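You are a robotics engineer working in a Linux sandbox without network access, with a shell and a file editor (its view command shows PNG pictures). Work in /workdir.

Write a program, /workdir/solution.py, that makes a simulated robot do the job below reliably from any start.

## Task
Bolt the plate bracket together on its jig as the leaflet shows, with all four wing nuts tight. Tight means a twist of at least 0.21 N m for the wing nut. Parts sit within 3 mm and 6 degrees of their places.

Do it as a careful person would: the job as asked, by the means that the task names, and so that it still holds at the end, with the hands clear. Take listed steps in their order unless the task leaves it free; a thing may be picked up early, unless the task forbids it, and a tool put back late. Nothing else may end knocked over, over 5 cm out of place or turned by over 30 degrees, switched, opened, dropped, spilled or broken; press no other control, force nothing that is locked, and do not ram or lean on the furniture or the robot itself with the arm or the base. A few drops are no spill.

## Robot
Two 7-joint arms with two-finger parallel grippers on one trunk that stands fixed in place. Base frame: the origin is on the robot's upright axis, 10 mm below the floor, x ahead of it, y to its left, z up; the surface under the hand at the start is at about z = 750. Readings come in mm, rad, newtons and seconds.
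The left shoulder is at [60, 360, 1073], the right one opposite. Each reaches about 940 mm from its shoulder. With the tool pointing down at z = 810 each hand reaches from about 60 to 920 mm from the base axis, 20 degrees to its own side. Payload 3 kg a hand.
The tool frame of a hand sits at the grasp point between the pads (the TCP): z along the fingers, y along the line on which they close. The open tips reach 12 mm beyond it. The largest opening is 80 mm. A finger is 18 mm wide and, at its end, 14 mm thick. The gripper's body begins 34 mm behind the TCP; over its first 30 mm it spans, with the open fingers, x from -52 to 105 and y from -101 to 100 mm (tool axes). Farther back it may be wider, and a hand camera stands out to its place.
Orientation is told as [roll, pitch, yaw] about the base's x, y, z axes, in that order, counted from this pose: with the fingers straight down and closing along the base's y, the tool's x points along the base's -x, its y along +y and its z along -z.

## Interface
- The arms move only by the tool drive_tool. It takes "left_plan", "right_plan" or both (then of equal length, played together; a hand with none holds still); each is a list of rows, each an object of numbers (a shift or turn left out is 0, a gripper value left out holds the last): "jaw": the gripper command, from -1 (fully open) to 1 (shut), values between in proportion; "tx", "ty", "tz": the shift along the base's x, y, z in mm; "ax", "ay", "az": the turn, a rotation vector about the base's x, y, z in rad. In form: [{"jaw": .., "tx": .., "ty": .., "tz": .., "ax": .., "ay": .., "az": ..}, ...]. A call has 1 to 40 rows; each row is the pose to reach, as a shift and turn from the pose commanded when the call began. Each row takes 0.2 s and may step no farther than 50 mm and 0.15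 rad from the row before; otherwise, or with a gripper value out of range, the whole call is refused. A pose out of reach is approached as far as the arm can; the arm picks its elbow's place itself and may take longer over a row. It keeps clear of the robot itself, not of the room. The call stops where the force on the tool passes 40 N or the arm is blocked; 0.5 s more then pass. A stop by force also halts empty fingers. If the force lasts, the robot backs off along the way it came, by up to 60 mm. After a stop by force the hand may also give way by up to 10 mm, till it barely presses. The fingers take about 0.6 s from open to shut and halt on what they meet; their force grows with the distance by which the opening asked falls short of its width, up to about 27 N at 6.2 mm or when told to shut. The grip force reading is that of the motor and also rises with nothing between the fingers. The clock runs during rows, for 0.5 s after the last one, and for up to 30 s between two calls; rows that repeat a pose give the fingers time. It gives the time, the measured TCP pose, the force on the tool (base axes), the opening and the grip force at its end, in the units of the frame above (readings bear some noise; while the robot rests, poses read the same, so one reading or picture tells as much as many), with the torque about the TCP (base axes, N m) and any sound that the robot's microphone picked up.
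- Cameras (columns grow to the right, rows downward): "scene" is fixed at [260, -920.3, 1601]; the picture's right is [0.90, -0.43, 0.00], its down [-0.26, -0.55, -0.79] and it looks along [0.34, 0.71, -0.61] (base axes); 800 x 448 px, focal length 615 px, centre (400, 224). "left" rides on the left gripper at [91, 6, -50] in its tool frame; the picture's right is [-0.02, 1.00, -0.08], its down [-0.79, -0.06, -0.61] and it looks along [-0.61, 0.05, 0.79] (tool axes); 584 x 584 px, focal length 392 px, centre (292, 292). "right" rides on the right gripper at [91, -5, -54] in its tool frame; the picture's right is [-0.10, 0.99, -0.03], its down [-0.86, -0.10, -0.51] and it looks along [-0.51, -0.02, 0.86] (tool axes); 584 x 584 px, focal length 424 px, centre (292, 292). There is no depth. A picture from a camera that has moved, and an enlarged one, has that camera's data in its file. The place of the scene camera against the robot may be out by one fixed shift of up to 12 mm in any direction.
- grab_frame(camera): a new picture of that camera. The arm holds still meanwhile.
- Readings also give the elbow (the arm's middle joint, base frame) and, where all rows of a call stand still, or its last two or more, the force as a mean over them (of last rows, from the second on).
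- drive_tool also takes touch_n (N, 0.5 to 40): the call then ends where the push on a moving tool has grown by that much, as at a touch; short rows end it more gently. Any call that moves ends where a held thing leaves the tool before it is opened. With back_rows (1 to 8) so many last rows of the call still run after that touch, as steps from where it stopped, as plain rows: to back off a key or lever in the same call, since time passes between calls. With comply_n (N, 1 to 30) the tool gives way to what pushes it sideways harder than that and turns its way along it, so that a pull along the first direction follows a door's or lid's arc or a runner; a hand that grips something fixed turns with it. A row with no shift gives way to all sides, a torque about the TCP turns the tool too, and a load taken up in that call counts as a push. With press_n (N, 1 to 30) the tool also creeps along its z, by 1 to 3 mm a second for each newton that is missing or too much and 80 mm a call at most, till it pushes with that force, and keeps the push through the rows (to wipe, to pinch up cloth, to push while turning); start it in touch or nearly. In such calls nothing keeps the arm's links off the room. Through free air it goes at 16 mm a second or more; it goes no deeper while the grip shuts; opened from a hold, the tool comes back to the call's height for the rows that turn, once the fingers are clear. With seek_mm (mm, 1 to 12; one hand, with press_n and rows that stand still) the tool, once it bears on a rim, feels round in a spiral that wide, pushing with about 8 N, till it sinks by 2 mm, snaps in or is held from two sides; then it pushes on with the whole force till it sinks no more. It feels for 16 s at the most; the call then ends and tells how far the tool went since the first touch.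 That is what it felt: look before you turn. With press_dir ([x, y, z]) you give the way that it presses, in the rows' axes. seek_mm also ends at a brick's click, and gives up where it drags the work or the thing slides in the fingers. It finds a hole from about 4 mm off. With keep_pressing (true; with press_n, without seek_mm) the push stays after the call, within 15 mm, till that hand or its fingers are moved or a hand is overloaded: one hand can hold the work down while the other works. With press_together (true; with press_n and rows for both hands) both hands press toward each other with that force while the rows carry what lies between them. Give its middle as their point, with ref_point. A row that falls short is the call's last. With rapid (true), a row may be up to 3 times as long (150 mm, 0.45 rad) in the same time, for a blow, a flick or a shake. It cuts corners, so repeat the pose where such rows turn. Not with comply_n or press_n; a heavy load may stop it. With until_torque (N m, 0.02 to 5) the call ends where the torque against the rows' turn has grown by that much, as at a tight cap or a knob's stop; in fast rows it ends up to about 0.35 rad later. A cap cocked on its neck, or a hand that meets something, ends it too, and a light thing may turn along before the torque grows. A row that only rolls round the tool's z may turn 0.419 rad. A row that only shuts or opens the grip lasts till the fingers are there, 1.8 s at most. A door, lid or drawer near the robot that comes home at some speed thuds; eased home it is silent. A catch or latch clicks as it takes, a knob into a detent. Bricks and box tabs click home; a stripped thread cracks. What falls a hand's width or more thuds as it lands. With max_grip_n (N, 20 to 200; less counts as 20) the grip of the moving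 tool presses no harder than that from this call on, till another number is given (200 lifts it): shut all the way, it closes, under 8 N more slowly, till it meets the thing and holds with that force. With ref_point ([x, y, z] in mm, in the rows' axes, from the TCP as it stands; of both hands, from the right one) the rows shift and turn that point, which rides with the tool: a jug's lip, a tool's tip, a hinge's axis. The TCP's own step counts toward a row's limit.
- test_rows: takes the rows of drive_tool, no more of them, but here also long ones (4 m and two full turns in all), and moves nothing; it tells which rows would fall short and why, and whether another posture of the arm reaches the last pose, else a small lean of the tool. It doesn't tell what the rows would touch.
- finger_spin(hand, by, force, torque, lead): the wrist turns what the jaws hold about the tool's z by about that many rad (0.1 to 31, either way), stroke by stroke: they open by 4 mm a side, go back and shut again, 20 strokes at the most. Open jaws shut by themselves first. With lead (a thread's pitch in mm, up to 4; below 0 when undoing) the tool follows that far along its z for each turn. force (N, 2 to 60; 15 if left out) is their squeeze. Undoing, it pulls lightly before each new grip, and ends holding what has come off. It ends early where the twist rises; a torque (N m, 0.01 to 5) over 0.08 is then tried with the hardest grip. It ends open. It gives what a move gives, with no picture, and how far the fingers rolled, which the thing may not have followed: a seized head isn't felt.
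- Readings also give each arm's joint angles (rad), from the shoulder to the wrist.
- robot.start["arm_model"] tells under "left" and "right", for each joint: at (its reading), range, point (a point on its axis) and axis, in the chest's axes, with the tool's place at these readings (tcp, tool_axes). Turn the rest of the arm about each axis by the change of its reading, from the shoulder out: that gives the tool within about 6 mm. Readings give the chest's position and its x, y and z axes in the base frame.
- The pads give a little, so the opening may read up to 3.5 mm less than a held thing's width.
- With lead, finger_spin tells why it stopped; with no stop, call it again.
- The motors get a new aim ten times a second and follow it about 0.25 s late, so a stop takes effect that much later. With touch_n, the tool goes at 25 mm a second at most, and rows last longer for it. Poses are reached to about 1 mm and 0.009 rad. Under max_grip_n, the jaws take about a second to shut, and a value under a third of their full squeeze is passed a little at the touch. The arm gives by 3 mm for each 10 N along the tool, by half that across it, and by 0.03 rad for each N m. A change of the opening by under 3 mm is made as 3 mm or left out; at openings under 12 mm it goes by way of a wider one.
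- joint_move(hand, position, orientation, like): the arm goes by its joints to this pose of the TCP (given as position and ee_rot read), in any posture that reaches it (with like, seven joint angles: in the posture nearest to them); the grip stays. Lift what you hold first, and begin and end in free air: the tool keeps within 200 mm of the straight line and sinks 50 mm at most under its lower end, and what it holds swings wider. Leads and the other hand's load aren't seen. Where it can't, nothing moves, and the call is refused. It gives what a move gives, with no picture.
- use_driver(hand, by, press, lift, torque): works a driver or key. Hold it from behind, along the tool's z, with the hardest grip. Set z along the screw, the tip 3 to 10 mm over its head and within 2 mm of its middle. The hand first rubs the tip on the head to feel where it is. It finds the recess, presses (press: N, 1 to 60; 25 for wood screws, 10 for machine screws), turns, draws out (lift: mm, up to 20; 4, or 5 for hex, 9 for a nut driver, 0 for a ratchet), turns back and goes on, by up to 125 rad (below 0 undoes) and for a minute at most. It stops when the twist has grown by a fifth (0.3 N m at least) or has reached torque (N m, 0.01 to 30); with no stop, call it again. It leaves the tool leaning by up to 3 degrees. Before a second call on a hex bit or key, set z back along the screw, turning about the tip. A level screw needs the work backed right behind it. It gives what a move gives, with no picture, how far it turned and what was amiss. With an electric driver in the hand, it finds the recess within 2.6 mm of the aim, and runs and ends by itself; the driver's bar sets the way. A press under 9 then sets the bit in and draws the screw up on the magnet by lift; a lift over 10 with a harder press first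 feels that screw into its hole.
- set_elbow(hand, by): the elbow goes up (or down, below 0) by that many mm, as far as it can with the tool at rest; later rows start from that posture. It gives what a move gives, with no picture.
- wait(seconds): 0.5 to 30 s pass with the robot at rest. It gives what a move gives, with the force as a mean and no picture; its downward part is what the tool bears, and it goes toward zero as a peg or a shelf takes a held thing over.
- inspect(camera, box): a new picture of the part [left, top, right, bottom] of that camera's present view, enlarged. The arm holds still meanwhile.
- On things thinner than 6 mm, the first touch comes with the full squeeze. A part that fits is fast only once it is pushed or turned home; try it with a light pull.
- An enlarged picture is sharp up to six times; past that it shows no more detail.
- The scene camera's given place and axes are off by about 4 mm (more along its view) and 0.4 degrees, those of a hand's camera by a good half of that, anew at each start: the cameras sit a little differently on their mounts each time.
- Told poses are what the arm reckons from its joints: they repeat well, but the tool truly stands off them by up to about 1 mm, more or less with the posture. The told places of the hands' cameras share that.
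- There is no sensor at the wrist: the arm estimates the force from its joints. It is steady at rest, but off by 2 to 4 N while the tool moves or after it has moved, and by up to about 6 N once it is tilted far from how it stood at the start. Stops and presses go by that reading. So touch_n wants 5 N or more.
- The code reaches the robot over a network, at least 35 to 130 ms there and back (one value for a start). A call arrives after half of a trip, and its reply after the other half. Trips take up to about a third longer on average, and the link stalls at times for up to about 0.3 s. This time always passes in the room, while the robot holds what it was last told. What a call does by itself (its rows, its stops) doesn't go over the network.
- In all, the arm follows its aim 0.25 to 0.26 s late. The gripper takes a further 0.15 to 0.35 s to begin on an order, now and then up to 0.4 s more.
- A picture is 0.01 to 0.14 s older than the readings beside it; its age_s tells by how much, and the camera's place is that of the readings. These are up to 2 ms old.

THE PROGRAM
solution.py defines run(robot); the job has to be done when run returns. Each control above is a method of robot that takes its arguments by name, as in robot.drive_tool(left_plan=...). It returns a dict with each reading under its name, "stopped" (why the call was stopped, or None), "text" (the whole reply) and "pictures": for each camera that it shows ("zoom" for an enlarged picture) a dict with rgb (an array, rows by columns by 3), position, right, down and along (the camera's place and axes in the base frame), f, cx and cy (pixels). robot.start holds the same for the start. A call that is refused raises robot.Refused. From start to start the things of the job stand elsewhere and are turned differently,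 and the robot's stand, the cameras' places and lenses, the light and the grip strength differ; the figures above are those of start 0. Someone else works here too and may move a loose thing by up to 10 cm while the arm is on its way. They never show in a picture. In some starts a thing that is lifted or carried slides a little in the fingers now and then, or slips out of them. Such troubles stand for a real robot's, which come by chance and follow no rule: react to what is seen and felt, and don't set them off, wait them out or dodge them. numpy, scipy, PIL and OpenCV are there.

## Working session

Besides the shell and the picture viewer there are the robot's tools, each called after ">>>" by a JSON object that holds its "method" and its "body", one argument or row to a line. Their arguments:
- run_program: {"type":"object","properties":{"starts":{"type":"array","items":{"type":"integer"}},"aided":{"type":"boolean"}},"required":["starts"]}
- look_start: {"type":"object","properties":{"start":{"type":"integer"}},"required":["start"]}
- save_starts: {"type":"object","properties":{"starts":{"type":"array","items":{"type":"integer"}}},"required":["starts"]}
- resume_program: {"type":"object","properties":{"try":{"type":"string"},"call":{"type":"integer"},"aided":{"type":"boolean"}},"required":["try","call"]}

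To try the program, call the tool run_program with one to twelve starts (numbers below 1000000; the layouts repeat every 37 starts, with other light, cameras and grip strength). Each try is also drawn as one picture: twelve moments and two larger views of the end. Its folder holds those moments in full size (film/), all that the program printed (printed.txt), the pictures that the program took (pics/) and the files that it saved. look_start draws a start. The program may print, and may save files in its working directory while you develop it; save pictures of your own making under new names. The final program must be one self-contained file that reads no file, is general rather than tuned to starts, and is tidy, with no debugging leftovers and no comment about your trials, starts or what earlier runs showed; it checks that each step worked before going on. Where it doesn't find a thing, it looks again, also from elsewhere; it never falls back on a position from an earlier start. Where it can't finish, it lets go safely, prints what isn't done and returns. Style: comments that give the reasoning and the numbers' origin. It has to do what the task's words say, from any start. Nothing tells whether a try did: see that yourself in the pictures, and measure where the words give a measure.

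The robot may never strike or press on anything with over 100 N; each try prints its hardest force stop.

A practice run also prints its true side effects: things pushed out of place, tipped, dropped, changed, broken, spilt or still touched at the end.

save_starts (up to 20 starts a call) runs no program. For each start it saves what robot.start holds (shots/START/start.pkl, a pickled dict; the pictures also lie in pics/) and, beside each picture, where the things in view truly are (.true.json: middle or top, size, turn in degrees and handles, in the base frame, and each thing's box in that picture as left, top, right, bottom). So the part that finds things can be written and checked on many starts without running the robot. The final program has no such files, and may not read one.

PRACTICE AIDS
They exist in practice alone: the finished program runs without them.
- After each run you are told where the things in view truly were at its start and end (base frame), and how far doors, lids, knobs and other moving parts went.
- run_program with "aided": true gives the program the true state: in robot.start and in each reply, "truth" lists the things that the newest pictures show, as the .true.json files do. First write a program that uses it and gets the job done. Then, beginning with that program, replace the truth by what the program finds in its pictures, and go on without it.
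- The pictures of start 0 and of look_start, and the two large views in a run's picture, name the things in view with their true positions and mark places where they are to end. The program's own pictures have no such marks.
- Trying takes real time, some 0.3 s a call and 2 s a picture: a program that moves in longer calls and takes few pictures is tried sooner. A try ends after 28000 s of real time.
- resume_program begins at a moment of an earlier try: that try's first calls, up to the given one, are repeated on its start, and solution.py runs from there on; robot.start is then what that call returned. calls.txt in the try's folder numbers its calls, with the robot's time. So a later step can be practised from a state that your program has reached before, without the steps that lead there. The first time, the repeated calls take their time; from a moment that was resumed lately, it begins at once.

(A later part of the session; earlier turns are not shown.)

```bash
cd /workdir && cat src/g_plan.py
```

```text
# ---------------------------------------------------------------------------
# Choosing how to take a part and where to put it. Costs are 0 for what is
# easy and grow by about 1 with each thing that is close to failing.
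# ---------------------------------------------------------------------------

FIT, STAND, SHIFT = "fit", "stand up", "shift"
PLAY = 4.0  # between each open finger and the part
DODGES = ([(0, 0, 0)], [(0, 0, 10), (0, 0, 18)], list(itertools.product((-7, -4, 4, 7), (0,), (0, 18))),
          list(itertools.product((-3, 0, 3), (-14, 14), (0, 18))))  # tried in turn; see grips
Pinch = collections.namedtuple("Pinch", "ends bite leans uses")
Grip = collections.namedtuple("Grip", "cost arm tool width opening uses")
Move = collections.namedtuple("Move", "cost part grip use")
Nudge = collections.namedtuple("Nudge", "arm tool way press")


def pinches(part):
    """The ways to take a part: the two points that the pads meet, how far past them the
    fingertips should reach, the leans (degrees) about that line, and what it is good for."""
    kind, pose = part.kind, part.pose
    wide = (0, 6, -6, 13, -13, 22, -22, 32, -32)

    def across(z, width, direction):
        return apply(pose, (0, 0, z)) + np.outer((-0.5, 0.5), width * direction)

    if kind in SHEETS:
        return [Pinch(across(kind.height / 2, 56, pose[:3, 0]) + along * pose[:3, 1],
                      7 if kind is PLATE else 4, wide[:5], (SHIFT,) if along else (FIT, SHIFT))
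                for along in range(-88, 89, 22)]
    if kind is NUT:
        tips, hub = across(11.8, 32.2, pose[:3, 0]), Pinch(across(4, 13, pose[:3, 1]), 3, wide, (SHIFT,))
        if part.upright:
            return [Pinch(tips, 7, (0,), (FIT, SHIFT)), Pinch(tips, 7, wide[1:], (SHIFT,)), hub]
        return [Pinch(tips, 14, (0,), (STAND,)), Pinch(tips, 7, wide, (SHIFT,)), hub] + [
            Pinch(across(8.2, 16.5, pose[:3, 2]) + along * pose[:3, 0], 6, wide, (SHIFT,)) for along in (-7, 7)]
    if part.upright:
        z, width, bite = {BOLT: (32, 6, 7), SPACER: (10, 18, 6), WASHER: (0.8, 18, 3)}[kind]
        return [Pinch(across(z, width, yaw[:3, 0]), bite, wide, (FIT, SHIFT)) for yaw in YAWS[:12]]
    side = unit(np.cross(pose[:3, 2], UP))
    if kind is BOLT:
        return [Pinch(across(28, 6, side), 6, (-24, -28, -32), (STAND,))] + [
            Pinch(across(z, width, direction), 5, wide, (SHIFT,)) for z, width, direction
            in ((18, 6, side), (30, 6, side), (2, 11.5, side), (BOLT_LENGTH / 2, BOLT_LENGTH, pose[:3, 2]))]
    return [Pinch(across(8, 18, side), 7, wide, (STAND, SHIFT)), Pinch(across(8, 16, pose[:3, 2]), 5, wide, (SHIFT,))]


def crowding(relief, tool, fingers):
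    """The cost of how near the hand comes to other things."""
    gap = relief.clearance(apply(tool, BODY_SKIN), 6)
    if gap < 2:
        return np.inf
    return np.interp(gap, (2, 10), (1, 0)) + 0.4 * sum(relief.clearance(fingers, margin) < -1 for margin in (3, 6))


def within_reach(arm, tool):
    """The cost of a pose and the pose, leaned outward by the few degrees that the pads
    forgive if the arm can't take it otherwise."""
    for lean in range(8):
        axis = np.cross(unit((tool[:3, 3] - arm.shoulder) * (1, 1, 0)), UP)
        pose = about(tool[:3, 3], turn(axis * lean * DEG)) @ tool if lean else tool
        strain = arm.strain(pose)
        if np.isfinite(strain) or not 760 < np.linalg.norm((tool[:3, 3] - arm.shoulder)[:2]) < 960:
            break
    return strain + 0.5 * lean, pose


def grips(part, arms, relief, dodges):
    """The grips in which the arms can take a part, the best first. To get at a part that lies
    against or across something, a dodge moves the pads sideways (mm), turns them (degrees),
    or cants the hand along with the part's slope (by up to so many degrees)."""
    found = []
    for pinch, flip, play, dodge in itertools.product(pinches(part), (1, -1), (PLAY, PLAY / 2), dodges):
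        offset, skew, cant = np.multiply(dodge, (1, DEG, DEG))
        line = flip * (pinch.ends[1] - pinch.ends[0])
        slope = np.arcsin(unit(line)[2])
        cant = np.clip(slope, -cant, cant)
        if abs(slope - cant) > 32 * DEG:  # steeper than friction holds
            continue
        width = np.linalg.norm(line) * np.cos(slope - cant)
        depth = pinch.bite + width / 2 * np.tan(abs(slope - cant)) - FINGERTIP
        opening = max(14, round(width + 2 * play))  # smaller openings can't be set directly
        sweep = np.vstack([finger_skin(round(width)), finger_skin(opening)])
        square = shift(pinch.ends.mean(0)) @ turn(0, 0, heading(line) + skew - np.pi / 2) @ turn(cant, 0, 0)
        uses = [use for use in pinch.uses if use == SHIFT or not any(dodge)]
        for lean in pinch.leans if uses else ():
            # On a leaning pad the low corner reaches deepest; what is stood up sticks out foot first.
            aside = 0 if part.upright else 4 if lean < -15 else -4 if lean > 15 or pinch.uses == (STAND,) else 0
            tool = square @ turn(0, lean * DEG, 0) @ DOWN @ shift(offset - aside, 0, depth)
            # The fingertips may just touch what the part lies on.
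            tool[2, 3] += max(0, -0.8 - relief.clearance(apply(tool, sweep), round(play / 2)))
            ends = apply(inverse(tool), pinch.ends)
            bite = min(FINGERTIP - ends[:, 2].max(), PAD - np.abs(ends[:, 0]).max())
            if bite < 0.7:
                continue
            cost = (crowding(relief, tool, apply(tool, sweep)) + np.interp(bite, (0.7, 3), (1.5, 0))
                    + np.interp(abs(slope - cant) / DEG, (20, 32), (0, 4))
                    + (PLAY - play) / 2 + (abs(lean) / 20 if part.upright or STAND not in pinch.uses else 0)
                    + np.interp(np.linalg.norm(pinch.ends.mean(0) - part.middle), (20, 90), (0, 2))
                    + sum(np.linalg.norm(tool - failed) < 3 and tool[:3, 0] @ failed[:3, 0] > 0.9
                          for failed in part.failed_grips))
            for arm in arms:
                strain, pose = within_reach(arm, tool)
                if np.isfinite(cost + strain):
                    found.append(Grip(cost + strain, arm, pose, width, opening, uses))
    return sorted(found, key=lambda grip: grip.cost)


class Planner:
    """Plans for one part, whose seat is a pose in the board's frame."""

    def __init__(self, bench, arms, part, seat, others=None):
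        self.bench, self.arms, self.part, self.seat = bench, arms, part, seat
        self.relief = bench.relief(bench.parts(without=part) if others is None else others)

    def spots(self):
        """Free places to set the part down, with costs, for an arm that can then fit it."""
        board, kind = self.bench.board, self.part.kind
        goal = apply(board, self.seat[:3, 3])
        fitter = min(self.arms, key=lambda arm: np.linalg.norm(goal - arm.shoulder))
        if kind is WASHER:  # on a rest its rim stands free for the fingers
            points, radii = [apply(board @ rest, (x, 0, REST_TOP)) for rest in RESTS for x in (-10, 10)], (12, 30)
        else:
            points, radii = apply(board, grid(380, 20)), (22, 44)
        free = self.relief.heights < points[0][2] + 0.5
        if kind is not WASHER:
            free &= self.relief.heights > self.bench.level - 0.5
        room = cv2.distanceTransform(free.astype(np.uint8), cv2.DIST_L2, 3)
        spots = []
        for point in points:
            radius = room[tuple((point[:2] - Relief.CORNER).astype(int))]
            cost = np.interp(radius, radii, (2, 0), left=np.inf) + within_reach(fitter, fitter.posed(point))[0]
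            if np.isfinite(cost):
                spots.append((cost + np.linalg.norm(point - (goal + self.part.middle) / 2) / 500, point))
        return sorted(spots, key=lambda spot: spot[0])

    def fittings(self, arm, hold):
        """Poses of the tool that bring the part onto its seat; a nut with the wrist wound back for a long turn."""
        kind, seat = self.part.kind, self.bench.board @ self.seat
        if kind is NUT:
            return [(0, seat @ turn(0, 0, arm.wound_back - arm.attitude(seat @ inverse(hold))[1]) @ inverse(hold))]
        return [(0, seat @ yaw @ inverse(hold)) for yaw in YAWS[::24 // kind.fold]]

    def set_downs(self, arm, tool, hold, use):
        """Poses of the tool that set the part down: level as it was taken, or tipped about
        the fingers' line toward upright. The hand's body stops that tipping near 55 degrees;
        the part falls the rest of the way by itself, if it is well short of the angle at
        which it would topple back: 47 degrees for a nut or spacer, 18 for a bolt."""
        kind = self.part.kind
        if kind in SHEETS:
            poses = [self.bench.board @ cradle @ yaw for cradle in CRADLES for yaw in YAWS[::12]]
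            slant = rotvec(aligning(-hold[2, :3], UP))  # in the fingers; the hand may have no room to level all of it
            return [(2 * share, shift(0, 0, 0.5 + 24 * share * np.linalg.norm(slant)) @ pose @ turn(share * slant) @ inverse(hold))
                    for share in (0, 0.3, 0.6) for pose in poses if self.relief.clearance(apply(pose, SHEET_FACE), 6) > -1]
        tips = [(1, np.eye(4))]
        if self.part.upright:
            tips.append((0, aligning((tool @ hold)[:3, 2], UP)))
        if use == STAND:
            axis = (tool @ hold)[:3, 2] * (np.sign(hold[0, 2]) if kind is SPACER else 1)
            whole = np.arctan2(abs(np.cross(axis, UP) @ tool[:3, 1]), axis[2])
            whole = min(whole, 92 * DEG) if kind is NUT else whole  # from upside down it takes several goes
            most = (9 if kind is BOLT else 38) * DEG
            tips = [(3 * share ** 3, turn(tool[:3, 1] * (whole - share * most))) for share in np.linspace(0.4, 1, 7)]
        options = []
        for extra, tip in tips:
            for yaw in YAWS[::2]:
                pose = kind.resting(yaw @ tip @ tool @ hold)
                # Lying with its foot away from the robot, a part is easiest to stand up.
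                askew = 0 if use == STAND or self.part.upright else 1 + pose[0, 2]
                options.append((extra + askew, pose @ inverse(hold)))
        spots = [(cost, point) for cost, point in self.spots if np.linalg.norm((point - arm.shoulder)[:2]) < 810][:60]
        return ((cost + extra, shift(point + 0.5 * UP) @ pose) for (cost, point), (extra, pose)
                in sorted(itertools.product(spots, options), key=lambda pair: pair[0][0] + pair[1][0]))

    def release(self, grip, hold, use, bound=np.inf):
        """The cost and the tool's pose of the best place to let go, if it costs less than the bound."""
        if use == STAND and self.part.kind is not SPACER and hold[0, 2] < -0.2:
            return np.inf, None  # that would tip the camera into the board
        if use == FIT and self.seat[1, 3] not in grip.arm.stations and len(grip.arm.stations) < len(STATIONS):
            return np.inf, None
        sweep = np.vstack([finger_skin(round(grip.width)), finger_skin(round(grip.width + 2 * PLAY))])
        best = np.inf, None
        for cost, tool in self.fittings(grip.arm, hold) if use == FIT else self.set_downs(grip.arm, grip.tool, hold, use):
            if cost > min(bound, best[0]) - 0.1:
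                break
            strain, tool = within_reach(grip.arm, tool) if use == FIT else (grip.arm.strain(tool), tool)
            if cost + strain >= min(bound, best[0]):
                continue
            fall = max(0, 0.5 - self.relief.clearance(apply(tool, sweep), 1))
            if fall > 5:
                continue
            tool = shift(0, 0, fall) @ tool
            swing = abs(grip.arm.attitude(tool)[1] - grip.arm.attitude(grip.tool)[1])
            cost += strain + fall / 5 + swing / 20 + crowding(self.relief, tool, apply(tool, sweep))
            if cost < min(bound, best[0]):
                best = cost, tool
        return best

    def move(self, arms, uses):
        """The best next move with the part: the one that gets on with the job, unless
        setting it down at a better place first makes that much easier."""
        part, best = self.part, Move(np.inf, self.part, None, None)
        for dodges in DODGES:
            options = grips(part, arms, self.relief, dodges)
            for use, grip in itertools.product(uses, options):
                detour = 0 if use != SHIFT else 20 if part.staged else 3
                if use in grip.uses and detour + grip.cost < best.cost - 0.3:
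                    hold = inverse(grip.tool) @ part.pose
                    cost = detour + grip.cost + self.release(grip, hold, use, best.cost - detour - grip.cost)[0]
                    if cost < best.cost:
                        best = Move(cost, part, grip, use)
            if best.cost < 7:
                break
        return best

    def slides(self, least):
        """Free paths on which the part can slide: first the shortest ones to where it can be taken, then the longest."""
        part, paths = self.part, []
        points = apply(part.pose, part.shape.points[::3])
        for length, yaw in itertools.product((20, 40, 70, 110), YAWS[::6 if part.kind in SHEETS else 2]):
            way = (turn(0, 0, heading(part.pose[:3, 1])) @ yaw)[:3, 0] * length
            path = np.linspace(0 * way, way, 1 + length // 3)
            # It may graze things by 2 mm, and go on lying under what it lies under now.
            beneath = np.min([self.relief.under(points + path[:, None] + aside) for aside in ring(2.5, 0, 4)], 0)
            sunk = points[:, 2] + 2 < beneath
            if np.mean(sunk & ~sunk[0], 1).max() < 0.01 and self.bench.on_table(points + way).all():
                pose = shift(path[-3]) @ part.pose  # the fingers start a little behind it
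                moved = Part(part.kind, self.relief.laid(pose) if part.kind in SHEETS else pose, part.support)
                costs = [grip.cost for grip in grips(moved, self.arms, self.relief, DODGES[0] + DODGES[1])]
                from_jig = np.linalg.norm(moved.middle - self.bench.board[:3, 3])
                paths.append((min(costs) + length / 30 if costs and length >= least else 30 - (length + from_jig) / 60, path))
        return [path for _, path in sorted(paths, key=lambda entry: entry[0])]

    def pushes(self, own, path):
        """Poses of the shut fingers squarely behind the part, as low as the path allows."""
        part, ahead = self.part, turn(0, 0, heading(path[-1]))
        for aside, yaw in itertools.product((0, 3, -3, 6, -6, 9, -9), YAWS[::6]):
            tool = shift(part.middle) @ ahead @ shift(0, aside, 0) @ yaw @ DOWN
            while own.clearance(apply(tool, SHUT_TIPS), 4) < 0:
                tool = shift(-ahead[:3, 0]) @ tool
            tool[2, 3] = self.relief.under(apply(tool, SHUT_TIPS) + path[:, None], 2).max() + 0.3 + FINGERTIP
            if np.percentile(own.under(apply(tool, SHUT_TIPS) + 14 * ahead[:3, 0]), 90) > tool[2, 3] - FINGERTIP + 2.5:
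                yield tool, None

    def drags(self, own, path):
        """Poses of the shut fingers on top of the part, nearest to its middle first. Not for
        what may bear on the stack: 1 N on its edge tips it."""
        part, found = self.part, []
        for yaw, aside in itertools.product(YAWS, grid(24, 2)) if own.heights.max() < self.bench.level + SOCKET_TOP else ():
            tool = shift(part.middle + aside) @ turn(0, 0, heading(path[-1])) @ yaw @ DOWN
            tips = apply(tool, SHUT_TIPS)
            tops = own.under(tips)
            borne = tops > tops.max() - 0.5
            if borne.sum() > 1 and tops.max() > self.relief.under(tips + path[:, None], 2).max() + 0.5:
                tool[2, 3] = tops.max() + FINGERTIP
                found.append((np.linalg.norm((tips[borne].mean(0) - part.middle)[:2]) + np.linalg.norm(aside) / 5, tool))
        yield from ((tool, 5) for _, tool in sorted(found, key=lambda entry: entry[0]))

    def nudge(self, least):
        """Where the fingers can't get round the part, a push or a drag that touches nothing else."""
        own, fingers = Relief(0, [(self.part.shape, self.part.pose)]), finger_skin(0)
        for path in self.slides(least):
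            for tool, press in itertools.chain(self.pushes(own, path), self.drags(own, path)):
                poses = [shift(step) @ tool for step in path]
                arm = min(self.arms, key=lambda arm: arm.strain(poses[0]) + arm.strain(poses[-1]))
                if all(arm.strain(pose) + crowding(self.relief, pose, apply(pose, fingers)) < 3
                       and self.relief.clearance(apply(pose, fingers), 2) > 0 for pose in poses):
                    return Nudge(arm, tool, path[-1], press)
        return None
```

```bash
cd /workdir && cat src/h_look.py
```

```text
# ---------------------------------------------------------------------------
# Moving about and looking. One arm works while the other waits aside.
# ---------------------------------------------------------------------------

CRUISE = 79.0  # over the board: 6 mm above a nut on its bolt's tip, and so low that nothing can fall far


class Lookout:
    def __init__(self, robot):
        self.arms = [Arm(robot, "left"), Arm(robot, "right")]
        self.out = set(self.arms)  # the arms that aren't parked
        self.rounds = 0
        # Until the jig is found, only the table's height is known (the task gives it to 10 mm).
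        self.bench = Bench(shift(700, 0, 765), shift(1000, 0, 765))

    def nearest_arm(self, point):
        return min(self.arms, key=lambda arm: np.linalg.norm(point - arm.shoulder) - 150 * (arm in self.out))

    def aloft(self, arm, pose):
        """The pose, raised till the hand and its load clear all parts and the leaflet."""
        points = apply(pose, arm.outline())
        lift = max(0, self.bench.level + CRUISE - points[:, 2].min(), 5 - self.bench.bare.clearance(points, 10))
        return shift(0, 0, lift) @ pose

    def travel(self, arm, goal, opening=None):
        """Go to above a pose, turning the way that keeps the wrist within its range."""
        for other in self.out - {arm}:
            self.park(other)
        self.cruise(arm, goal, opening)
        if arm.twisted:
            self.park(arm)
            self.cruise(arm, goal, opening)

    def cruise(self, arm, goal, opening=None):
        self.out.add(arm)
        start, end = (np.r_[self.aloft(arm, pose)[:3, 3], np.append(*arm.attitude(pose))] for pose in (arm.aim, goal))
        way = end - start
        swing = np.linalg.norm(way[3:] + (0, 0, 0, arm.bearing(end[:3]) - arm.bearing(start[:3])))
        path = [self.aloft(arm, arm.posed(step[:3], step[3:6], step[6]))
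                for step in np.linspace(start, end, int(2 + max(np.linalg.norm(way[:3]) / 40, swing / 0.125)))]
        stopped = arm.drive(path, opening, rest=2)
        if stopped:
            raise Setback(f"the {arm.side} arm was stopped on its way: {stopped}")
        if np.abs(arm.error(path[-1]) / AIM_STEP).max() > 6:
            arm.aim = arm.pose
            raise Setback(f"the {arm.side} arm fell short of a pose")

    def park(self, arm):
        x, y, _ = arm.shoulder
        self.cruise(arm, arm.posed(np.array([x + 380, 1.6 * y, self.bench.level + 260])))
        if abs(arm.joints[2]) > 0.8:  # here it has room to swing back
            arm.untwist()
        self.out.discard(arm)

    def viewpoints(self, arm, point, depth, leans=(0, 15, 30), angles=(15, 30, 42)):
        """Poses of the tool, with costs, whose camera sees a point that lies the depth
        beyond the TCP. The tool leans outward; the angles are those of the line of sight."""
        eye, found = arm.mount[:3, 3], []
        for lean, roll, angle in itertools.product(leans, YAWS[::2], angles):
            pose = (shift(point) @ turn(0, 0, arm.bearing(point)) @ turn(0, -lean * DEG, 0) @ roll @ DOWN
                    @ shift((depth - eye[2]) * np.tan(angle * DEG) - eye[0], 0, -depth))
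            cost = arm.strain(pose) + abs(lean) / 50
            if np.isfinite(cost) and self.aloft(arm, pose)[2, 3] < pose[2, 3] + 1:
                found.append((cost, pose))
        return found

    def go_to_see(self, arm, points, depth, earlier=(), part=None, **limits):
        """Go where the camera has the points in free sight, from another side than the earlier eyes."""
        middle = np.mean(points, 0)
        things = [(shape, inverse(pose)) for shape, pose in self.bench.things(self.bench.parts(without=part))
                  if np.linalg.norm(apply(pose, shape.middle) - middle) < shape.radius + 50]
        things.append((BOARD, inverse(self.bench.board)))

        def drawback(option):
            cost, pose = option
            eye = apply(pose, arm.mount[:3, 3])
            sight = unit(eye - middle)
            hidden = np.any([shape.hides(apply(back, points), apply(back, eye)) for shape, back in things], 0)
            apart = min([np.arccos(min(1, sight @ unit(other - middle))) for other in earlier], default=np.pi)
            return (cost + arm.effort(pose) / 4 + 6 * hidden.mean() + np.interp(sight[2], (0.5, 0.8), (2, 0))
                    + np.interp(apart / DEG, (0, 25, 40), (6, 1, 0)))

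        options = self.viewpoints(arm, middle, depth, **limits) or self.viewpoints(arm, middle, 2 * depth, **limits)
        if not options:
            raise Setback(f"the {arm.side} camera can't be brought to see a place")
        self.travel(arm, min(options, key=drawback)[1], None if arm.load else 70)

    def close_up(self, arm, points, margin, part=None):
        """An enlarged picture that knows which of the fitted bolts and nuts block it."""
        view = arm.look(points, margin)
        view.screens += [(other.shape, other.pose) for other in self.bench.fitted
                         if other.kind in (BOLT, NUT) and other is not part]
        return view

    def measure(self, arm, shape, guess, doubt, part=None):
        """A thing's pose from two close views, or None if it isn't within 8 mm of the guess."""
        eyes, good = [], []
        while len(good) < 2:
            if len(eyes) == len(good) + 2 + bool(good):
                return None
            middle = apply(guess, shape.middle)
            # One view leaves the distance open: the next is searched along that line of sight.
            earlier = good[0].eye if good else part and part.eye
            shifts = [] if good else [grid(8, 0.8)]
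            if earlier is not None:
                shifts.append(np.outer(np.arange(-25, 25, 0.5), unit(earlier - middle)))
            self.go_to_see(arm, (apply(guess, shape.corners[::4]) + middle) / 2 + 2 * UP, 95 + shape.radius, eyes, part)
            views = good + [self.close_up(arm, apply(guess, shape.corners), 16, part)]
            eyes.append(views[-1].eye)
            guesses = [about(middle, turn(0, 0, share * doubt[5] + end)) @ guess for share in (0, -0.5, 0.5, -1, 1)
                       for end in (0, np.pi)[:1 + shape.ragged(guess)]]  # a bolt's ends are easily mistaken
            leeway = np.multiply(doubt, (1, 1, 1 if good else 0.3, 1, 1, 1))
            pose, support = search(views, shape, guesses, np.vstack(shifts), leeway)
            if part and 0.25 < support < SURE:
                spans = (0.15,) if part.kind.rests_level(guess) and support > SEEN else (0.5, 0.15)
                pose, support = tumble(views, shape, pose, leeway, spans)
            if support > SEEN and views[-1].support(shape, pose) > SEEN:
                guess, good = pose, views
        return fit(good, shape, guess, doubt, 1)[0]

    def locate(self, arm, part):
        """Measure where a loose part lies. If it is gone, it is struck off the list."""
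        lean = 0.03 if tilt(part.pose) < 3 * DEG else 0.2
        doubt = (3, 3, 3, lean, lean, 0.03 if part.kind in SHEETS else 0.2)
        pose, part.eye = self.measure(arm, part.shape, part.pose, doubt, part), None
        if pose is None or not self.bench.settle(part, pose):
            self.bench.strike(part)
            raise Setback(f"no {part.kind.name} is where one was seen")

    def calibrate(self, arm, shape, guess):
        """Correct the camera's mount by six views of a landmark; gives the middle of its top."""
        point = apply(guess, shape.middle)
        options = [pose for cost, pose in self.viewpoints(arm, point, 120, (-25, -10, 5, 20, 35)) if cost < 1.4]

        def difference(one, other):  # leans count most: only they show the error along the tool
            return (np.linalg.norm(one[:3, 0] - other[:3, 0]) + 2.5 * np.linalg.norm(one[:3, 2] - other[:3, 2])
                    + np.linalg.norm(apply(inverse(one), point) - apply(inverse(other), point)) / 200)

        chosen = sorted(options, key=arm.effort)[:1]
        while 0 < len(chosen) < 6:
            chosen.append(max(options, key=lambda pose: min(difference(pose, other) for other in chosen)))
        views, sightings = [], []
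        for pose in sorted(chosen, key=lambda pose: arm.attitude(pose)[1]):
            self.travel(arm, pose, 70)
            view = arm.look(point, 34)
            pose, support = search([view], shape, [guess], grid(20, 0.8), (5, 5, 2, 0.001, 0.001, 0.03))
            if support > SEEN:
                views.append(view)
                sightings.append(pose)
        if len(views) < 4:
            raise Setback(f"the {arm.side} camera didn't find its landmark")
        correction, point, misses = calibrate(views, shape, sightings)
        if np.median(np.abs(misses)) > 0.3:
            raise Setback(f"the {arm.side} camera's views of its landmark disagree")
        arm.correction = arm.correction @ correction
        return point

    def find_jig(self, arm):
        """The board's rough pose, looked for all over the table and from several places."""
        doubt = (8, 8, 4, 0.002, 0.002, 0.1)
        for x, y in ((540, 150), (540, -50), (540, 350), (440, 150), (680, 150)):
            self.travel(arm, shift(x, y, self.bench.level + 320) @ DOWN, 80)
            view = arm.look((x + 200, y, self.bench.level), 1000)
            guesses = [shift(x + 180, y, z) @ turn(0, 0, yaw * DEG) for yaw in range(-16, 17, 2) for z in (742, 756)]
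            pose, support = search([view], JIG, guesses, grid(260, 4), doubt, 3, 6)
            if support > 0.6:
                return pose
        raise Setback("the jig wasn't found")

    def find_bench(self):
        """Find the board and the leaflet, calibrate both cameras and measure the sockets."""
        left, right = self.arms
        board = self.find_jig(left)
        self.bench = Bench(board, board @ shift(110, 0, TABLE))  # the leaflet at its nearest: at the board's edge
        socket = shift(0, min(STATIONS, key=lambda y: np.linalg.norm(apply(board, (0, y, 0)) - left.shoulder)), 0)
        board[:3, 3] += self.calibrate(left, SOCKET, board @ socket) - apply(board @ socket, SOCKET_TOP * UP)
        for y in (0, 100, -60):
            self.travel(left, board @ shift(-140, y, 330) @ turn(0, -8 * DEG, 0) @ DOWN, 80)
            view = left.look(apply(board, (150, 0, 0)), 1000)
            board, _ = fit([view], JIG, board, (2, 2, 0.05, 1e-5, 1e-5, 0.1), 3)
            guesses = [board @ shift(200, 0, TABLE) @ turn(0, 0, yaw * DEG) for yaw in np.arange(-30, 30, 1.5)]
            pose, support = search([view], LEAFLET, guesses, grid(150, 3), (8, 8, 1, 0.002, 0.002, 0.1), 3)
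            self.bench = Bench(board, pose if support > SEEN else board @ shift(110, 0, TABLE))
            if support > SEEN:
                break
        self.measure_sockets(left)
        self.survey(SHEETS, apply(board, (0, 250, 0)))
        self.calibrate(right, WOOD_RING, board @ WOOD_RINGS[-1])
        self.measure_sockets(right)

    def measure_sockets(self, arm):
        """Each arm misjudges its pose by up to 1 mm, so each measures the sockets that it can reach."""
        for y in STATIONS:
            guess = self.bench.board @ shift(0, y, 0)
            distances = {other: np.linalg.norm((guess[:3, 3] - other.shoulder)[:2]) for other in self.arms}
            if arm.side == "left" or distances[arm] <= max(790, min(distances.values())):
                arm.stations[y] = self.measure(arm, SOCKET, guess, (3, 3, 1, 1e-5, 1e-5, 0.003))
                if arm.stations[y] is None:
                    raise Setback("a socket wasn't found")
        self.go_to_see(arm, apply(self.bench.board, JIG.corners[4:8]), 290, angles=(24,))
        arm.overview = arm.aim
        arm.jig_seen = self.see_jig(arm)

    def see_jig(self, arm):
        """The jig's pose from the arm's overview; the last one seen, if too much of it is covered."""
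        board = self.bench.board
        view = arm.look(board[:3, 3], 200)
        view.screens += [(part.shape, part.pose) for part in self.bench.parts()]
        for reach, yaws in ((6, (0,)), (110, range(-20, 21, 2))):
            pose, support = search([view], JIG, [board @ turn(0, 0, yaw * DEG) for yaw in yaws], grid(reach, 2),
                                   (5, 5, 1e-3, 1e-5, 1e-5, 0.05), 2)
            if support > 0.6:
                return pose
        if arm.jig_seen is None:
            raise Setback("the jig wasn't seen")
        return arm.jig_seen

    def check_jig(self, arm):
        """The board lies loose on the table, and a finger that catches on it moves it. Follow any
        move that is more than the 1 mm by which the arm's posture alone can change the view."""
        self.travel(arm, arm.overview, 70)
        motion = self.see_jig(arm) @ inverse(arm.jig_seen)
        corners = apply(self.bench.board, JIG.corners)
        if np.linalg.norm(apply(motion, corners) - corners, axis=1).max() > 1.5:
            self.bench.lay_board(motion @ self.bench.board)
            for part in self.bench.parts():
                part.pose = motion @ part.pose
            for each in self.arms:
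                each.jig_seen = motion @ each.jig_seen
                each.stations = {y: motion @ pose for y, pose in each.stations.items()}

    def survey(self, kinds, near):
        """Look over the board and the table round it, tile by tile outward from a point,
        till no part of these kinds is missing. Each survey looks from another side."""
        self.rounds += 1
        bench, small = self.bench, kinds is SMALL_PARTS
        half = 75 if small else 150
        middles = ([(x, y, 0) for x in (-190, -45, 100) for y in np.arange(-504, 505, 144)] if small
                   else [(-70, y, 0) for y in (250, 0, -250)])
        middles.sort(key=lambda middle: np.linalg.norm(apply(bench.board, middle) - near) + 500 * (abs(middle[1]) > 400))
        examined = []
        for middle in middles:
            if not bench.missing(kinds):
                return
            tile = apply(bench.board, middle + grid(half, half))
            arm = self.nearest_arm(tile[4])
            aside = tile[4] + (turn(0, 0, 2.4 * (self.rounds - 1)) @ (150, 0, 250, 0))[:3]
            try:
                self.go_to_see(arm, tile + 30 * UP, 240 if small else 340, [aside], angles=(24,))
            except Setback:
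                continue
            view = arm.look(tile, 15 if small else 50)
            for part in self.examine(arm, view, examined) if small else self.sheets_in(view, tile[4]):
                with contextlib.suppress(Setback):
                    self.locate(arm, part)

    def sheets_in(self, view, place):
        """Note the plates and the liner in a view. Gives the doubtful ones."""
        doubtful = []
        while self.bench.missing(SHEETS) and (part := self.bench.identify_sheet(view, place)):
            self.bench.loose.append(part)
            doubtful += [] if part.certain else [part]
        return doubtful

    def examine(self, arm, view, examined):
        """Note the washers on the pegs, and enlarge each other place that may hold a part. Gives the doubtful ones."""
        bench, doubtful = self.bench, []
        for peg in PEGS if bench.missing([WASHER]) else ():
            guess = bench.board @ peg @ shift(0, 0, PEG_TOP)
            if view.shows(apply(guess, WASHER.shape.corners)).all():
                part = Part(WASHER, *search([view], WASHER.shape, [guess], grid(4, 1), (3, 3, 0.5, 0.01, 0.01, 0.01)), view.eye)
                if part.support > SEEN:
                    bench.add(part)
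        kinds = [kind for kind in SMALL_PARTS if sum(part.kind is kind for part in bench.fitted) < kind.count]
        while (doubtful or bench.missing(kinds)) and (place := bench.clue(view, examined)) is not None:
            examined.append(place)
            close_up = self.close_up(arm, place, 40)
            if part := bench.identify(close_up, place, kinds):
                bench.add(part)
                if not part.certain and part in bench.loose:
                    doubtful.append(part)
        return doubtful
```

```bash
cd /workdir && cat src/i_job.py
```

```text
# ---------------------------------------------------------------------------
# Handling the parts.
# ---------------------------------------------------------------------------

TOUCH = 8.0  # N; the force estimate drifts by up to 4 N in a move
STRADDLE = 14.0  # an opening just wider than a nut's hub
BACKLASH = 26 * DEG  # fingers that straddle the wings turn so far before their edges meet them
TWIST = 0.45  # N m; the task asks for 0.21, and the estimate is off by up to 0.2


def seated(kind, pose, seat):
    """Whether a part is on its seat. A nut may be anywhere on its bolt's end, and is given the benefit
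    of the doubt: beside the bolt it would be 9.5 mm off, and taken up again it would lift the bracket."""
    off = inverse(seat) @ pose
    aside, above, lean = (6, 7, 12) if kind is NUT else (2.5, 2, 2) if kind in SHEETS else (3.5, 2, 5)
    return (np.linalg.norm(off[:2, 3]) < aside and -2 < off[2, 3] < above and abs(off[2, 2]) > np.cos(lean * DEG)
            and (kind not in SHEETS or abs(off[1, 0]) < 2 * DEG))


class Fitter(Lookout):
    def lower(self, arm, pose, guarded=14.0):
        """Go down to a pose, feeling for a touch on the last part. Gives by how much it fell short."""
        above = shift(0, 0, guarded) @ pose
        if arm.aim[2, 3] > above[2, 3] + 1 and (stopped := arm.drive([above], stride=25, rest=1)):
            raise Setback(f"the {arm.side} arm was stopped on its way down: {stopped}")
        # The force estimate may jump by itself; only a real touch comes again at the same height.
        height = np.inf
        while arm.pose[2, 3] < height - 1 and arm.pose[2, 3] > pose[2, 3] + 0.7:
            height = arm.pose[2, 3]
            if not arm.drive([pose], stride=5, rest=1, touch_n=TOUCH) or self.lost(arm):
                break
        return arm.pose[2, 3] - pose[2, 3]

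    def rise(self, arm):
        """Straight up, slowly while the fingers are beside other things."""
        top = self.aloft(arm, arm.aim)
        steps = [shift(0, 0, lift) @ arm.aim for lift in (3, 9, 20) if arm.aim[2, 3] + lift < top[2, 3]]
        if stopped := arm.drive(steps + [top], stride=25, rest=1):
            raise Setback(f"the {arm.side} arm was stopped on its way up: {stopped}")
        if np.abs(arm.error(top) / AIM_STEP).max() > 1.7:  # a search for a hole leaves the commanded pose elsewhere
            arm.aim = arm.pose

    @staticmethod
    def lost(arm):
        return arm.load and arm.width < arm.grip.width - 4.5  # the pads give by up to 3.5 mm

    def check_place(self, arm, part):
        """Someone may have moved the part while the arm was on its way."""
        view = self.close_up(arm, apply(part.pose, part.shape.corners), 10)
        pose, support = fit([view], part.shape, part.pose, (1, 1, 1, 0.02, 0.02, 0.02), 1.5)
        if support < HINTED or np.linalg.norm(apply(pose, part.shape.middle) - part.middle) > 2:
            raise Setback(f"the {part.kind.name} isn't as it was seen")

    def pick(self, part, grip):
        arm, name = grip.arm, part.kind.name
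        part.failed_grips.append(grip.tool)  # so that a second try is made another way
        self.travel(arm, grip.tool, grip.opening)
        self.check_place(arm, part)
        if self.lower(arm, grip.tool) > 2.5:
            raise Setback(f"the fingers met something on their way to the {name}")
        arm.set_opening(0)
        hold = inverse(arm.pose) @ part.pose
        hold[1, 3] -= apply(hold, part.shape.middle)[1]  # the fingers have centred it
        # A nut that is taken by one wing swivels till the pads span about 10 mm, which is good enough to shift it.
        least = 7 if part.kind is NUT and grip.width < 20 else grip.width - 4
        # No part weighs 6 N: what pulls harder than that is fast on the board.
        if (not least < arm.width < grip.width + 1.5
                or arm.drive([shift(0, 0, 6) @ arm.aim], stride=3, rest=1) or arm.force[2] < -6):
            arm.set_opening(grip.opening)
            raise Setback(f"the fingers didn't take the {name} as planned")
        arm.load, arm.grip, arm.hold = part, grip._replace(width=min(grip.width, arm.width + 2)), hold
        self.rise(arm)

    def nudge(self, part, arm, tool, way, press):
        """Push or drag a part with the shut fingers. Where it ends up is looked for afresh."""
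        self.travel(arm, tool, 0)
        if self.lower(arm, tool) > 2.5:
            raise Setback(f"the fingers met something on their way to the {part.kind.name}")
        arm.drive([tool] * 3 + [shift(way) @ tool], stride=4, **({"press_n": press} if press else {"touch_n": TOUCH}))
        arm.aim = arm.pose
        part.pose = shift((arm.pose - tool)[:3, 3]) @ part.pose
        self.bench.strike(part)
        arm.drive([shift(2 * UP - 3 * unit(way) * (not press)) @ arm.aim], rest=1)
        self.rise(arm)

    def check_hold(self, arm, also=()):
        """See how the part sits in the fingers. Gives the picture and how far (mm) it has slid."""
        part = arm.load
        if self.lost(arm):
            raise Setback(f"the {part.kind.name} has slipped")
        view = arm.look(np.vstack([apply(arm.pose @ arm.hold, part.shape.corners), *also]), 7)
        # In the tool's frame: the pads leave a part free to slide along them and to swing between them.
        inner = view.seen_from(arm.pose)
        hold, support = fit([inner], part.shape, arm.hold, (0.4, 0.4, 0.5, 0.02, 0.03, 0.1), 1.2)
        if support < 0.65:
            guesses = [about((0, 0, 6), turn(0, angle, 0)) @ arm.hold for angle in np.linspace(-0.4, 0.4, 17)]
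            other = search([inner], part.shape, guesses, grid(8, 0.7, (0, 2)), (2, 0.4, 2, 0.05, 0.1, 0.2), 0.7, 8)
            if other[1] > support + 0.08:
                hold, support = other
        if support < HINTED:
            raise Setback(f"the {part.kind.name} isn't seen in the fingers")
        slid = np.linalg.norm((hold - arm.hold)[:3, 3]) + 20 * np.linalg.norm((hold - arm.hold)[:3, 2])
        arm.hold = hold
        return view, slid

    def let_go(self, arm):
        arm.load.pose = arm.pose @ arm.hold
        arm.set_opening(max(16, arm.grip.width + 2 * PLAY))
        arm.load = None
        self.rise(arm)

    def set_down(self, planner, arm, use):
        """Set the held part down at a free place, and see how it comes to rest."""
        part, guarded = arm.load, 14
        if part.kind in SHEETS:  # taken by one end it may hang down, and must be lifted higher
            with contextlib.suppress(Setback):
                self.check_hold(arm)
        for step in range(2):  # plan again once it is known how the part sits in the fingers
            tool = planner.release(arm.grip, arm.hold, use)[1]
            if tool is None and use == STAND:
                return self.set_down(planner, arm, SHIFT)
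            tool = arm.grip.tool if tool is None else tool
            if step == 0 or np.abs(arm.error(self.aloft(arm, tool)) / AIM_STEP).max() > 5:
                self.travel(arm, tool)
            if step == 0:
                try:
                    self.check_hold(arm)
                except Setback:  # however it hangs there, the touch tells when it is down
                    guarded = 45
        self.lower(arm, tool, guarded)
        self.let_go(arm)
        part.staged, part.failed_grips = True, []
        if part.kind not in SHEETS:
            seen = self.bench.identify(arm.look(part.middle, 40), part.middle, [part.kind])
            if not seen:
                self.bench.strike(part)
                raise Setback(f"the {part.kind.name} isn't where it was let go")
            self.bench.settle(part, seen.pose)
            part.eye = seen.eye

    def seat_for(self, arm, seat):
        """A seat's pose as this arm reckons it: on a socket, or on the line through all four."""
        y, z = seat[1:3, 3]
        if y in arm.stations:
            return arm.stations[y] @ shift(0, 0, z)
        stations = max((other.stations for other in (arm, *self.arms)), key=len)
        slope, middle = np.polyfit(list(stations), [pose[:3, 3] for pose in stations.values()], 1)
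        return shift(middle) @ turn(0, 0, heading(slope) - np.pi / 2) @ seat

    def line_up(self, planner, arm):
        """Bring the part 2.5 mm over the socket or the bolts. Gives how far it then has to go down."""
        kind = arm.load.kind
        tool = planner.release(arm.grip, arm.hold, FIT)[1]
        if tool is None:
            raise Setback(f"the {kind.name} can't be fitted as it is held")
        seat = self.seat_for(arm, planner.seat)
        planned = inverse(self.bench.board @ planner.seat) @ tool @ arm.hold
        entry = (SOCKET_TOP if kind is BOLT else SOCKET_FLOOR + BOLT_LENGTH) - planner.seat[2, 3] - planned[2, 3]
        self.travel(arm, tool)
        if kind is BOLT and (stopped := arm.drive([shift(0, 0, entry + 14) @ tool], stride=25, rest=2)):
            raise Setback(f"the {arm.side} arm was stopped over the socket: {stopped}")
        if kind in SHEETS:
            self.check_hold(arm)
        else:
            # In one picture of both, the camera's errors cancel.
            shape = {BOLT: SOCKET, NUT: BOLT_IN_WASHER}.get(kind, BOLT_TIP)
            guess = seat @ shift(0, 0, (0 if kind is BOLT else SOCKET_FLOOR) - planner.seat[2, 3])
            view, slid = self.check_hold(arm, [apply(guess, shape.corners)])
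            if slid > 2.5:  # one picture can't tell well how far it slid along the line of sight
                raise Setback(f"the {kind.name} has slid in the fingers")
            view.screens.append((kind.shape, arm.pose @ arm.hold))
            pose, support = search([view], shape, [guess], grid(2, 0.4), (0.7, 0.7, 0.3, 1e-3, 1e-3, 1e-3), 0.5)
            if support > HINTED:
                seat = shift(pose[:3, 3] - guess[:3, 3]) @ seat
        tool = within_reach(arm, seat @ planned @ inverse(arm.hold))[1]
        tool[:3, 3] += (seat @ planned)[:3, 3] - (tool @ arm.hold)[:3, 3]
        if not np.isfinite(arm.strain(tool) + crowding(planner.relief, tool, tool[None, :3, 3])):
            raise Setback(f"the {kind.name} can't be fitted as it is held")
        if stopped := arm.settle_at(shift(0, 0, entry + 2.5) @ tool):
            raise Setback(f"the {arm.side} arm was stopped over the jig: {stopped}")
        return entry + 2.5

    def insert(self, arm, way):
        """Lower the lined-up part by that many mm, feeling for the hole if it bears on a rim."""
        kind, goal = arm.load.kind, shift(0, 0, -way) @ arm.aim
        # A bolt's head on the socket's rim yields only a few newtons before it is at depth: aim lower.
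        deeper = shift(0, 0, -1.5 if kind is BOLT else 0)
        for seek in (False, True):
            if not seek or arm.drive([arm.aim], rest=2, press_n=6, seek_mm=2.5):
                self.lower(arm, deeper @ placed(arm.aim, np.r_[arm.aim[:2, 3], goal[2, 3]]), way + 10)
            # What is 4 mm down its bolts slides the rest of the way by itself.
            if self.lost(arm) or arm.pose[2, 3] - goal[2, 3] < max(1.5, way - 6.5):
                return self.let_go(arm)
        raise Setback(f"the {kind.name} didn't go down onto its seat")

    def start_nut(self, arm, seat):
        """Press the lined-up nut onto its bolt and turn it as far as the wrist goes, then spin
        it down to a turn or two short of its seat. A nut that clamps the light bracket before
        the others are on would let the hand tip it off their bolts."""
        nut = arm.load
        arm.drive([shift(0, 0, -4) @ arm.aim], stride=1, rest=1)  # 0.7 mm of lead-in; the rest gives 2.5 N
        angle = np.ptp(arm.roll_range) - 1.4
        arm.spin(angle, PITCH * angle / (2 * np.pi), 0.3)
        self.let_go(arm)
        nut.pose = placed(nut.pose, apply(seat, (0, 0, 4.9)))
        for _ in range(7):
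            if self.stroke(arm, nut, seat, 0.4):
                break

    def stroke(self, arm, nut, seat, step):
        """Turn a nut on by half a turn, in rows of that many rad. Open fingers push against
        its wings: pinched by their tips, it would slip at 0.2 N m. Gives whether it is tight."""
        def over_wings(roll):
            middle = np.r_[seat[:2, 3], max(nut.pose[2, 3], seat[2, 3]) + NUT.height + 3]
            tool = within_reach(arm, arm.posed(middle + FINGERTIP * UP, roll=roll))[1]
            tool = placed(tool, middle) @ shift(0, 0, -FINGERTIP)
            return tool @ turn(0, 0, wrap(heading(tool[:3, 0]) - heading(nut.pose[:3, 0]), np.pi))

        tool = over_wings(arm.wound_back + 0.2 - np.pi / 2)
        if np.linalg.norm((tool - arm.aim)[:2, 3]) > 3:
            self.travel(arm, tool, STRADDLE)
        arm.spin(arm.roll - arm.attitude(tool)[1], opening=STRADDLE)
        view = arm.look(apply(nut.pose, NUT.shape.corners), 10)
        guesses = [placed(yaw @ half, nut.pose[:3, 3]) for yaw in YAWS[:12] for half in (np.eye(4), turn(0, 0, 0.13))]
        pose, support = search([view], NUT.shape, guesses, grid(3, 0.6), (1, 1, 0.5, 0.02, 0.02, 0.1), 0.6)
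        if support < HINTED:
            raise Setback("the wing nut isn't seen on its bolt")
        nut.pose = placed(turn(0, 0, heading(pose[:3, 0])), nut.pose[:3, 3])
        tool = over_wings(min(arm.attitude(tool)[1], arm.roll_range[1] - 0.35 - np.pi / 2))
        if stopped := arm.settle_at(shift(0, 0, -9.5) @ tool, [tool, shift(0, 0, -4) @ tool]):  # 2 mm short of the hub
            raise Setback(f"the {arm.side} arm was stopped beside a wing nut: {stopped}")
        before = arm.roll
        tight = self.wrench(arm, max(before - np.pi - BACKLASH, arm.roll_range[0] + 0.4), step)
        turned = max(0, before - arm.roll - BACKLASH)
        nut.pose = shift(0, 0, -PITCH * turned / (2 * np.pi)) @ nut.pose @ turn(0, 0, -turned)
        eased = arm.aim @ turn(0, 0, -0.27)
        if arm.drive([eased, shift(0, 0, 10) @ eased], STRADDLE + 6, stride=5):  # the call ends as the wings come free
            arm.drive([shift(0, 0, 10) @ eased], STRADDLE + 6, stride=5)
        return tight

    @staticmethod
    def wrench(arm, end, step):
        """Roll on to an end, or till the nut bears the twist with the arm at rest. The twist grows
        by only 0.004 N m a degree, and it dips as the jaws give and close again: so go on in steps."""
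        arm.idle_torques.append(arm.torque[2])
        arm.spin(arm.roll - end, 0, step, until_torque=TWIST)
        while not (tight := arm.torque[2] - np.mean(arm.idle_torques) > TWIST) and arm.roll > end + 0.05:
            before = arm.roll
            if (stopped := arm.spin(0.1)) and arm.roll > before - 0.01:
                raise Setback(f"the {arm.side} arm was stopped turning a wing nut: {stopped}")
        return tight

    def fit(self, planner, arm):
        """Fit the held part. If one picture doesn't show it on its seat, it stays among the loose ones."""
        part, seat = arm.load, self.seat_for(arm, planner.seat)
        way = self.line_up(planner, arm)
        part.staged = True
        if part.kind is NUT:
            return self.start_nut(arm, seat)
        self.insert(arm, way)
        part.pose = seat @ turn(0, 0, heading((inverse(seat) @ part.pose)[:3, 0]))
        view = self.close_up(arm, apply(part.pose, part.shape.corners), 10)
        pose, support = fit([view], part.shape, part.pose, (0.5, 0.5, 3, 0.05, 0.05, 0.05), 3)
        if support > SEEN and seated(part.kind, pose, seat):
            self.note_fitted(part, planner.seat)

    def note_fitted(self, part, seat):
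        part.seat = seat
        self.bench.loose.remove(part)
        self.bench.fitted.append(part)
```

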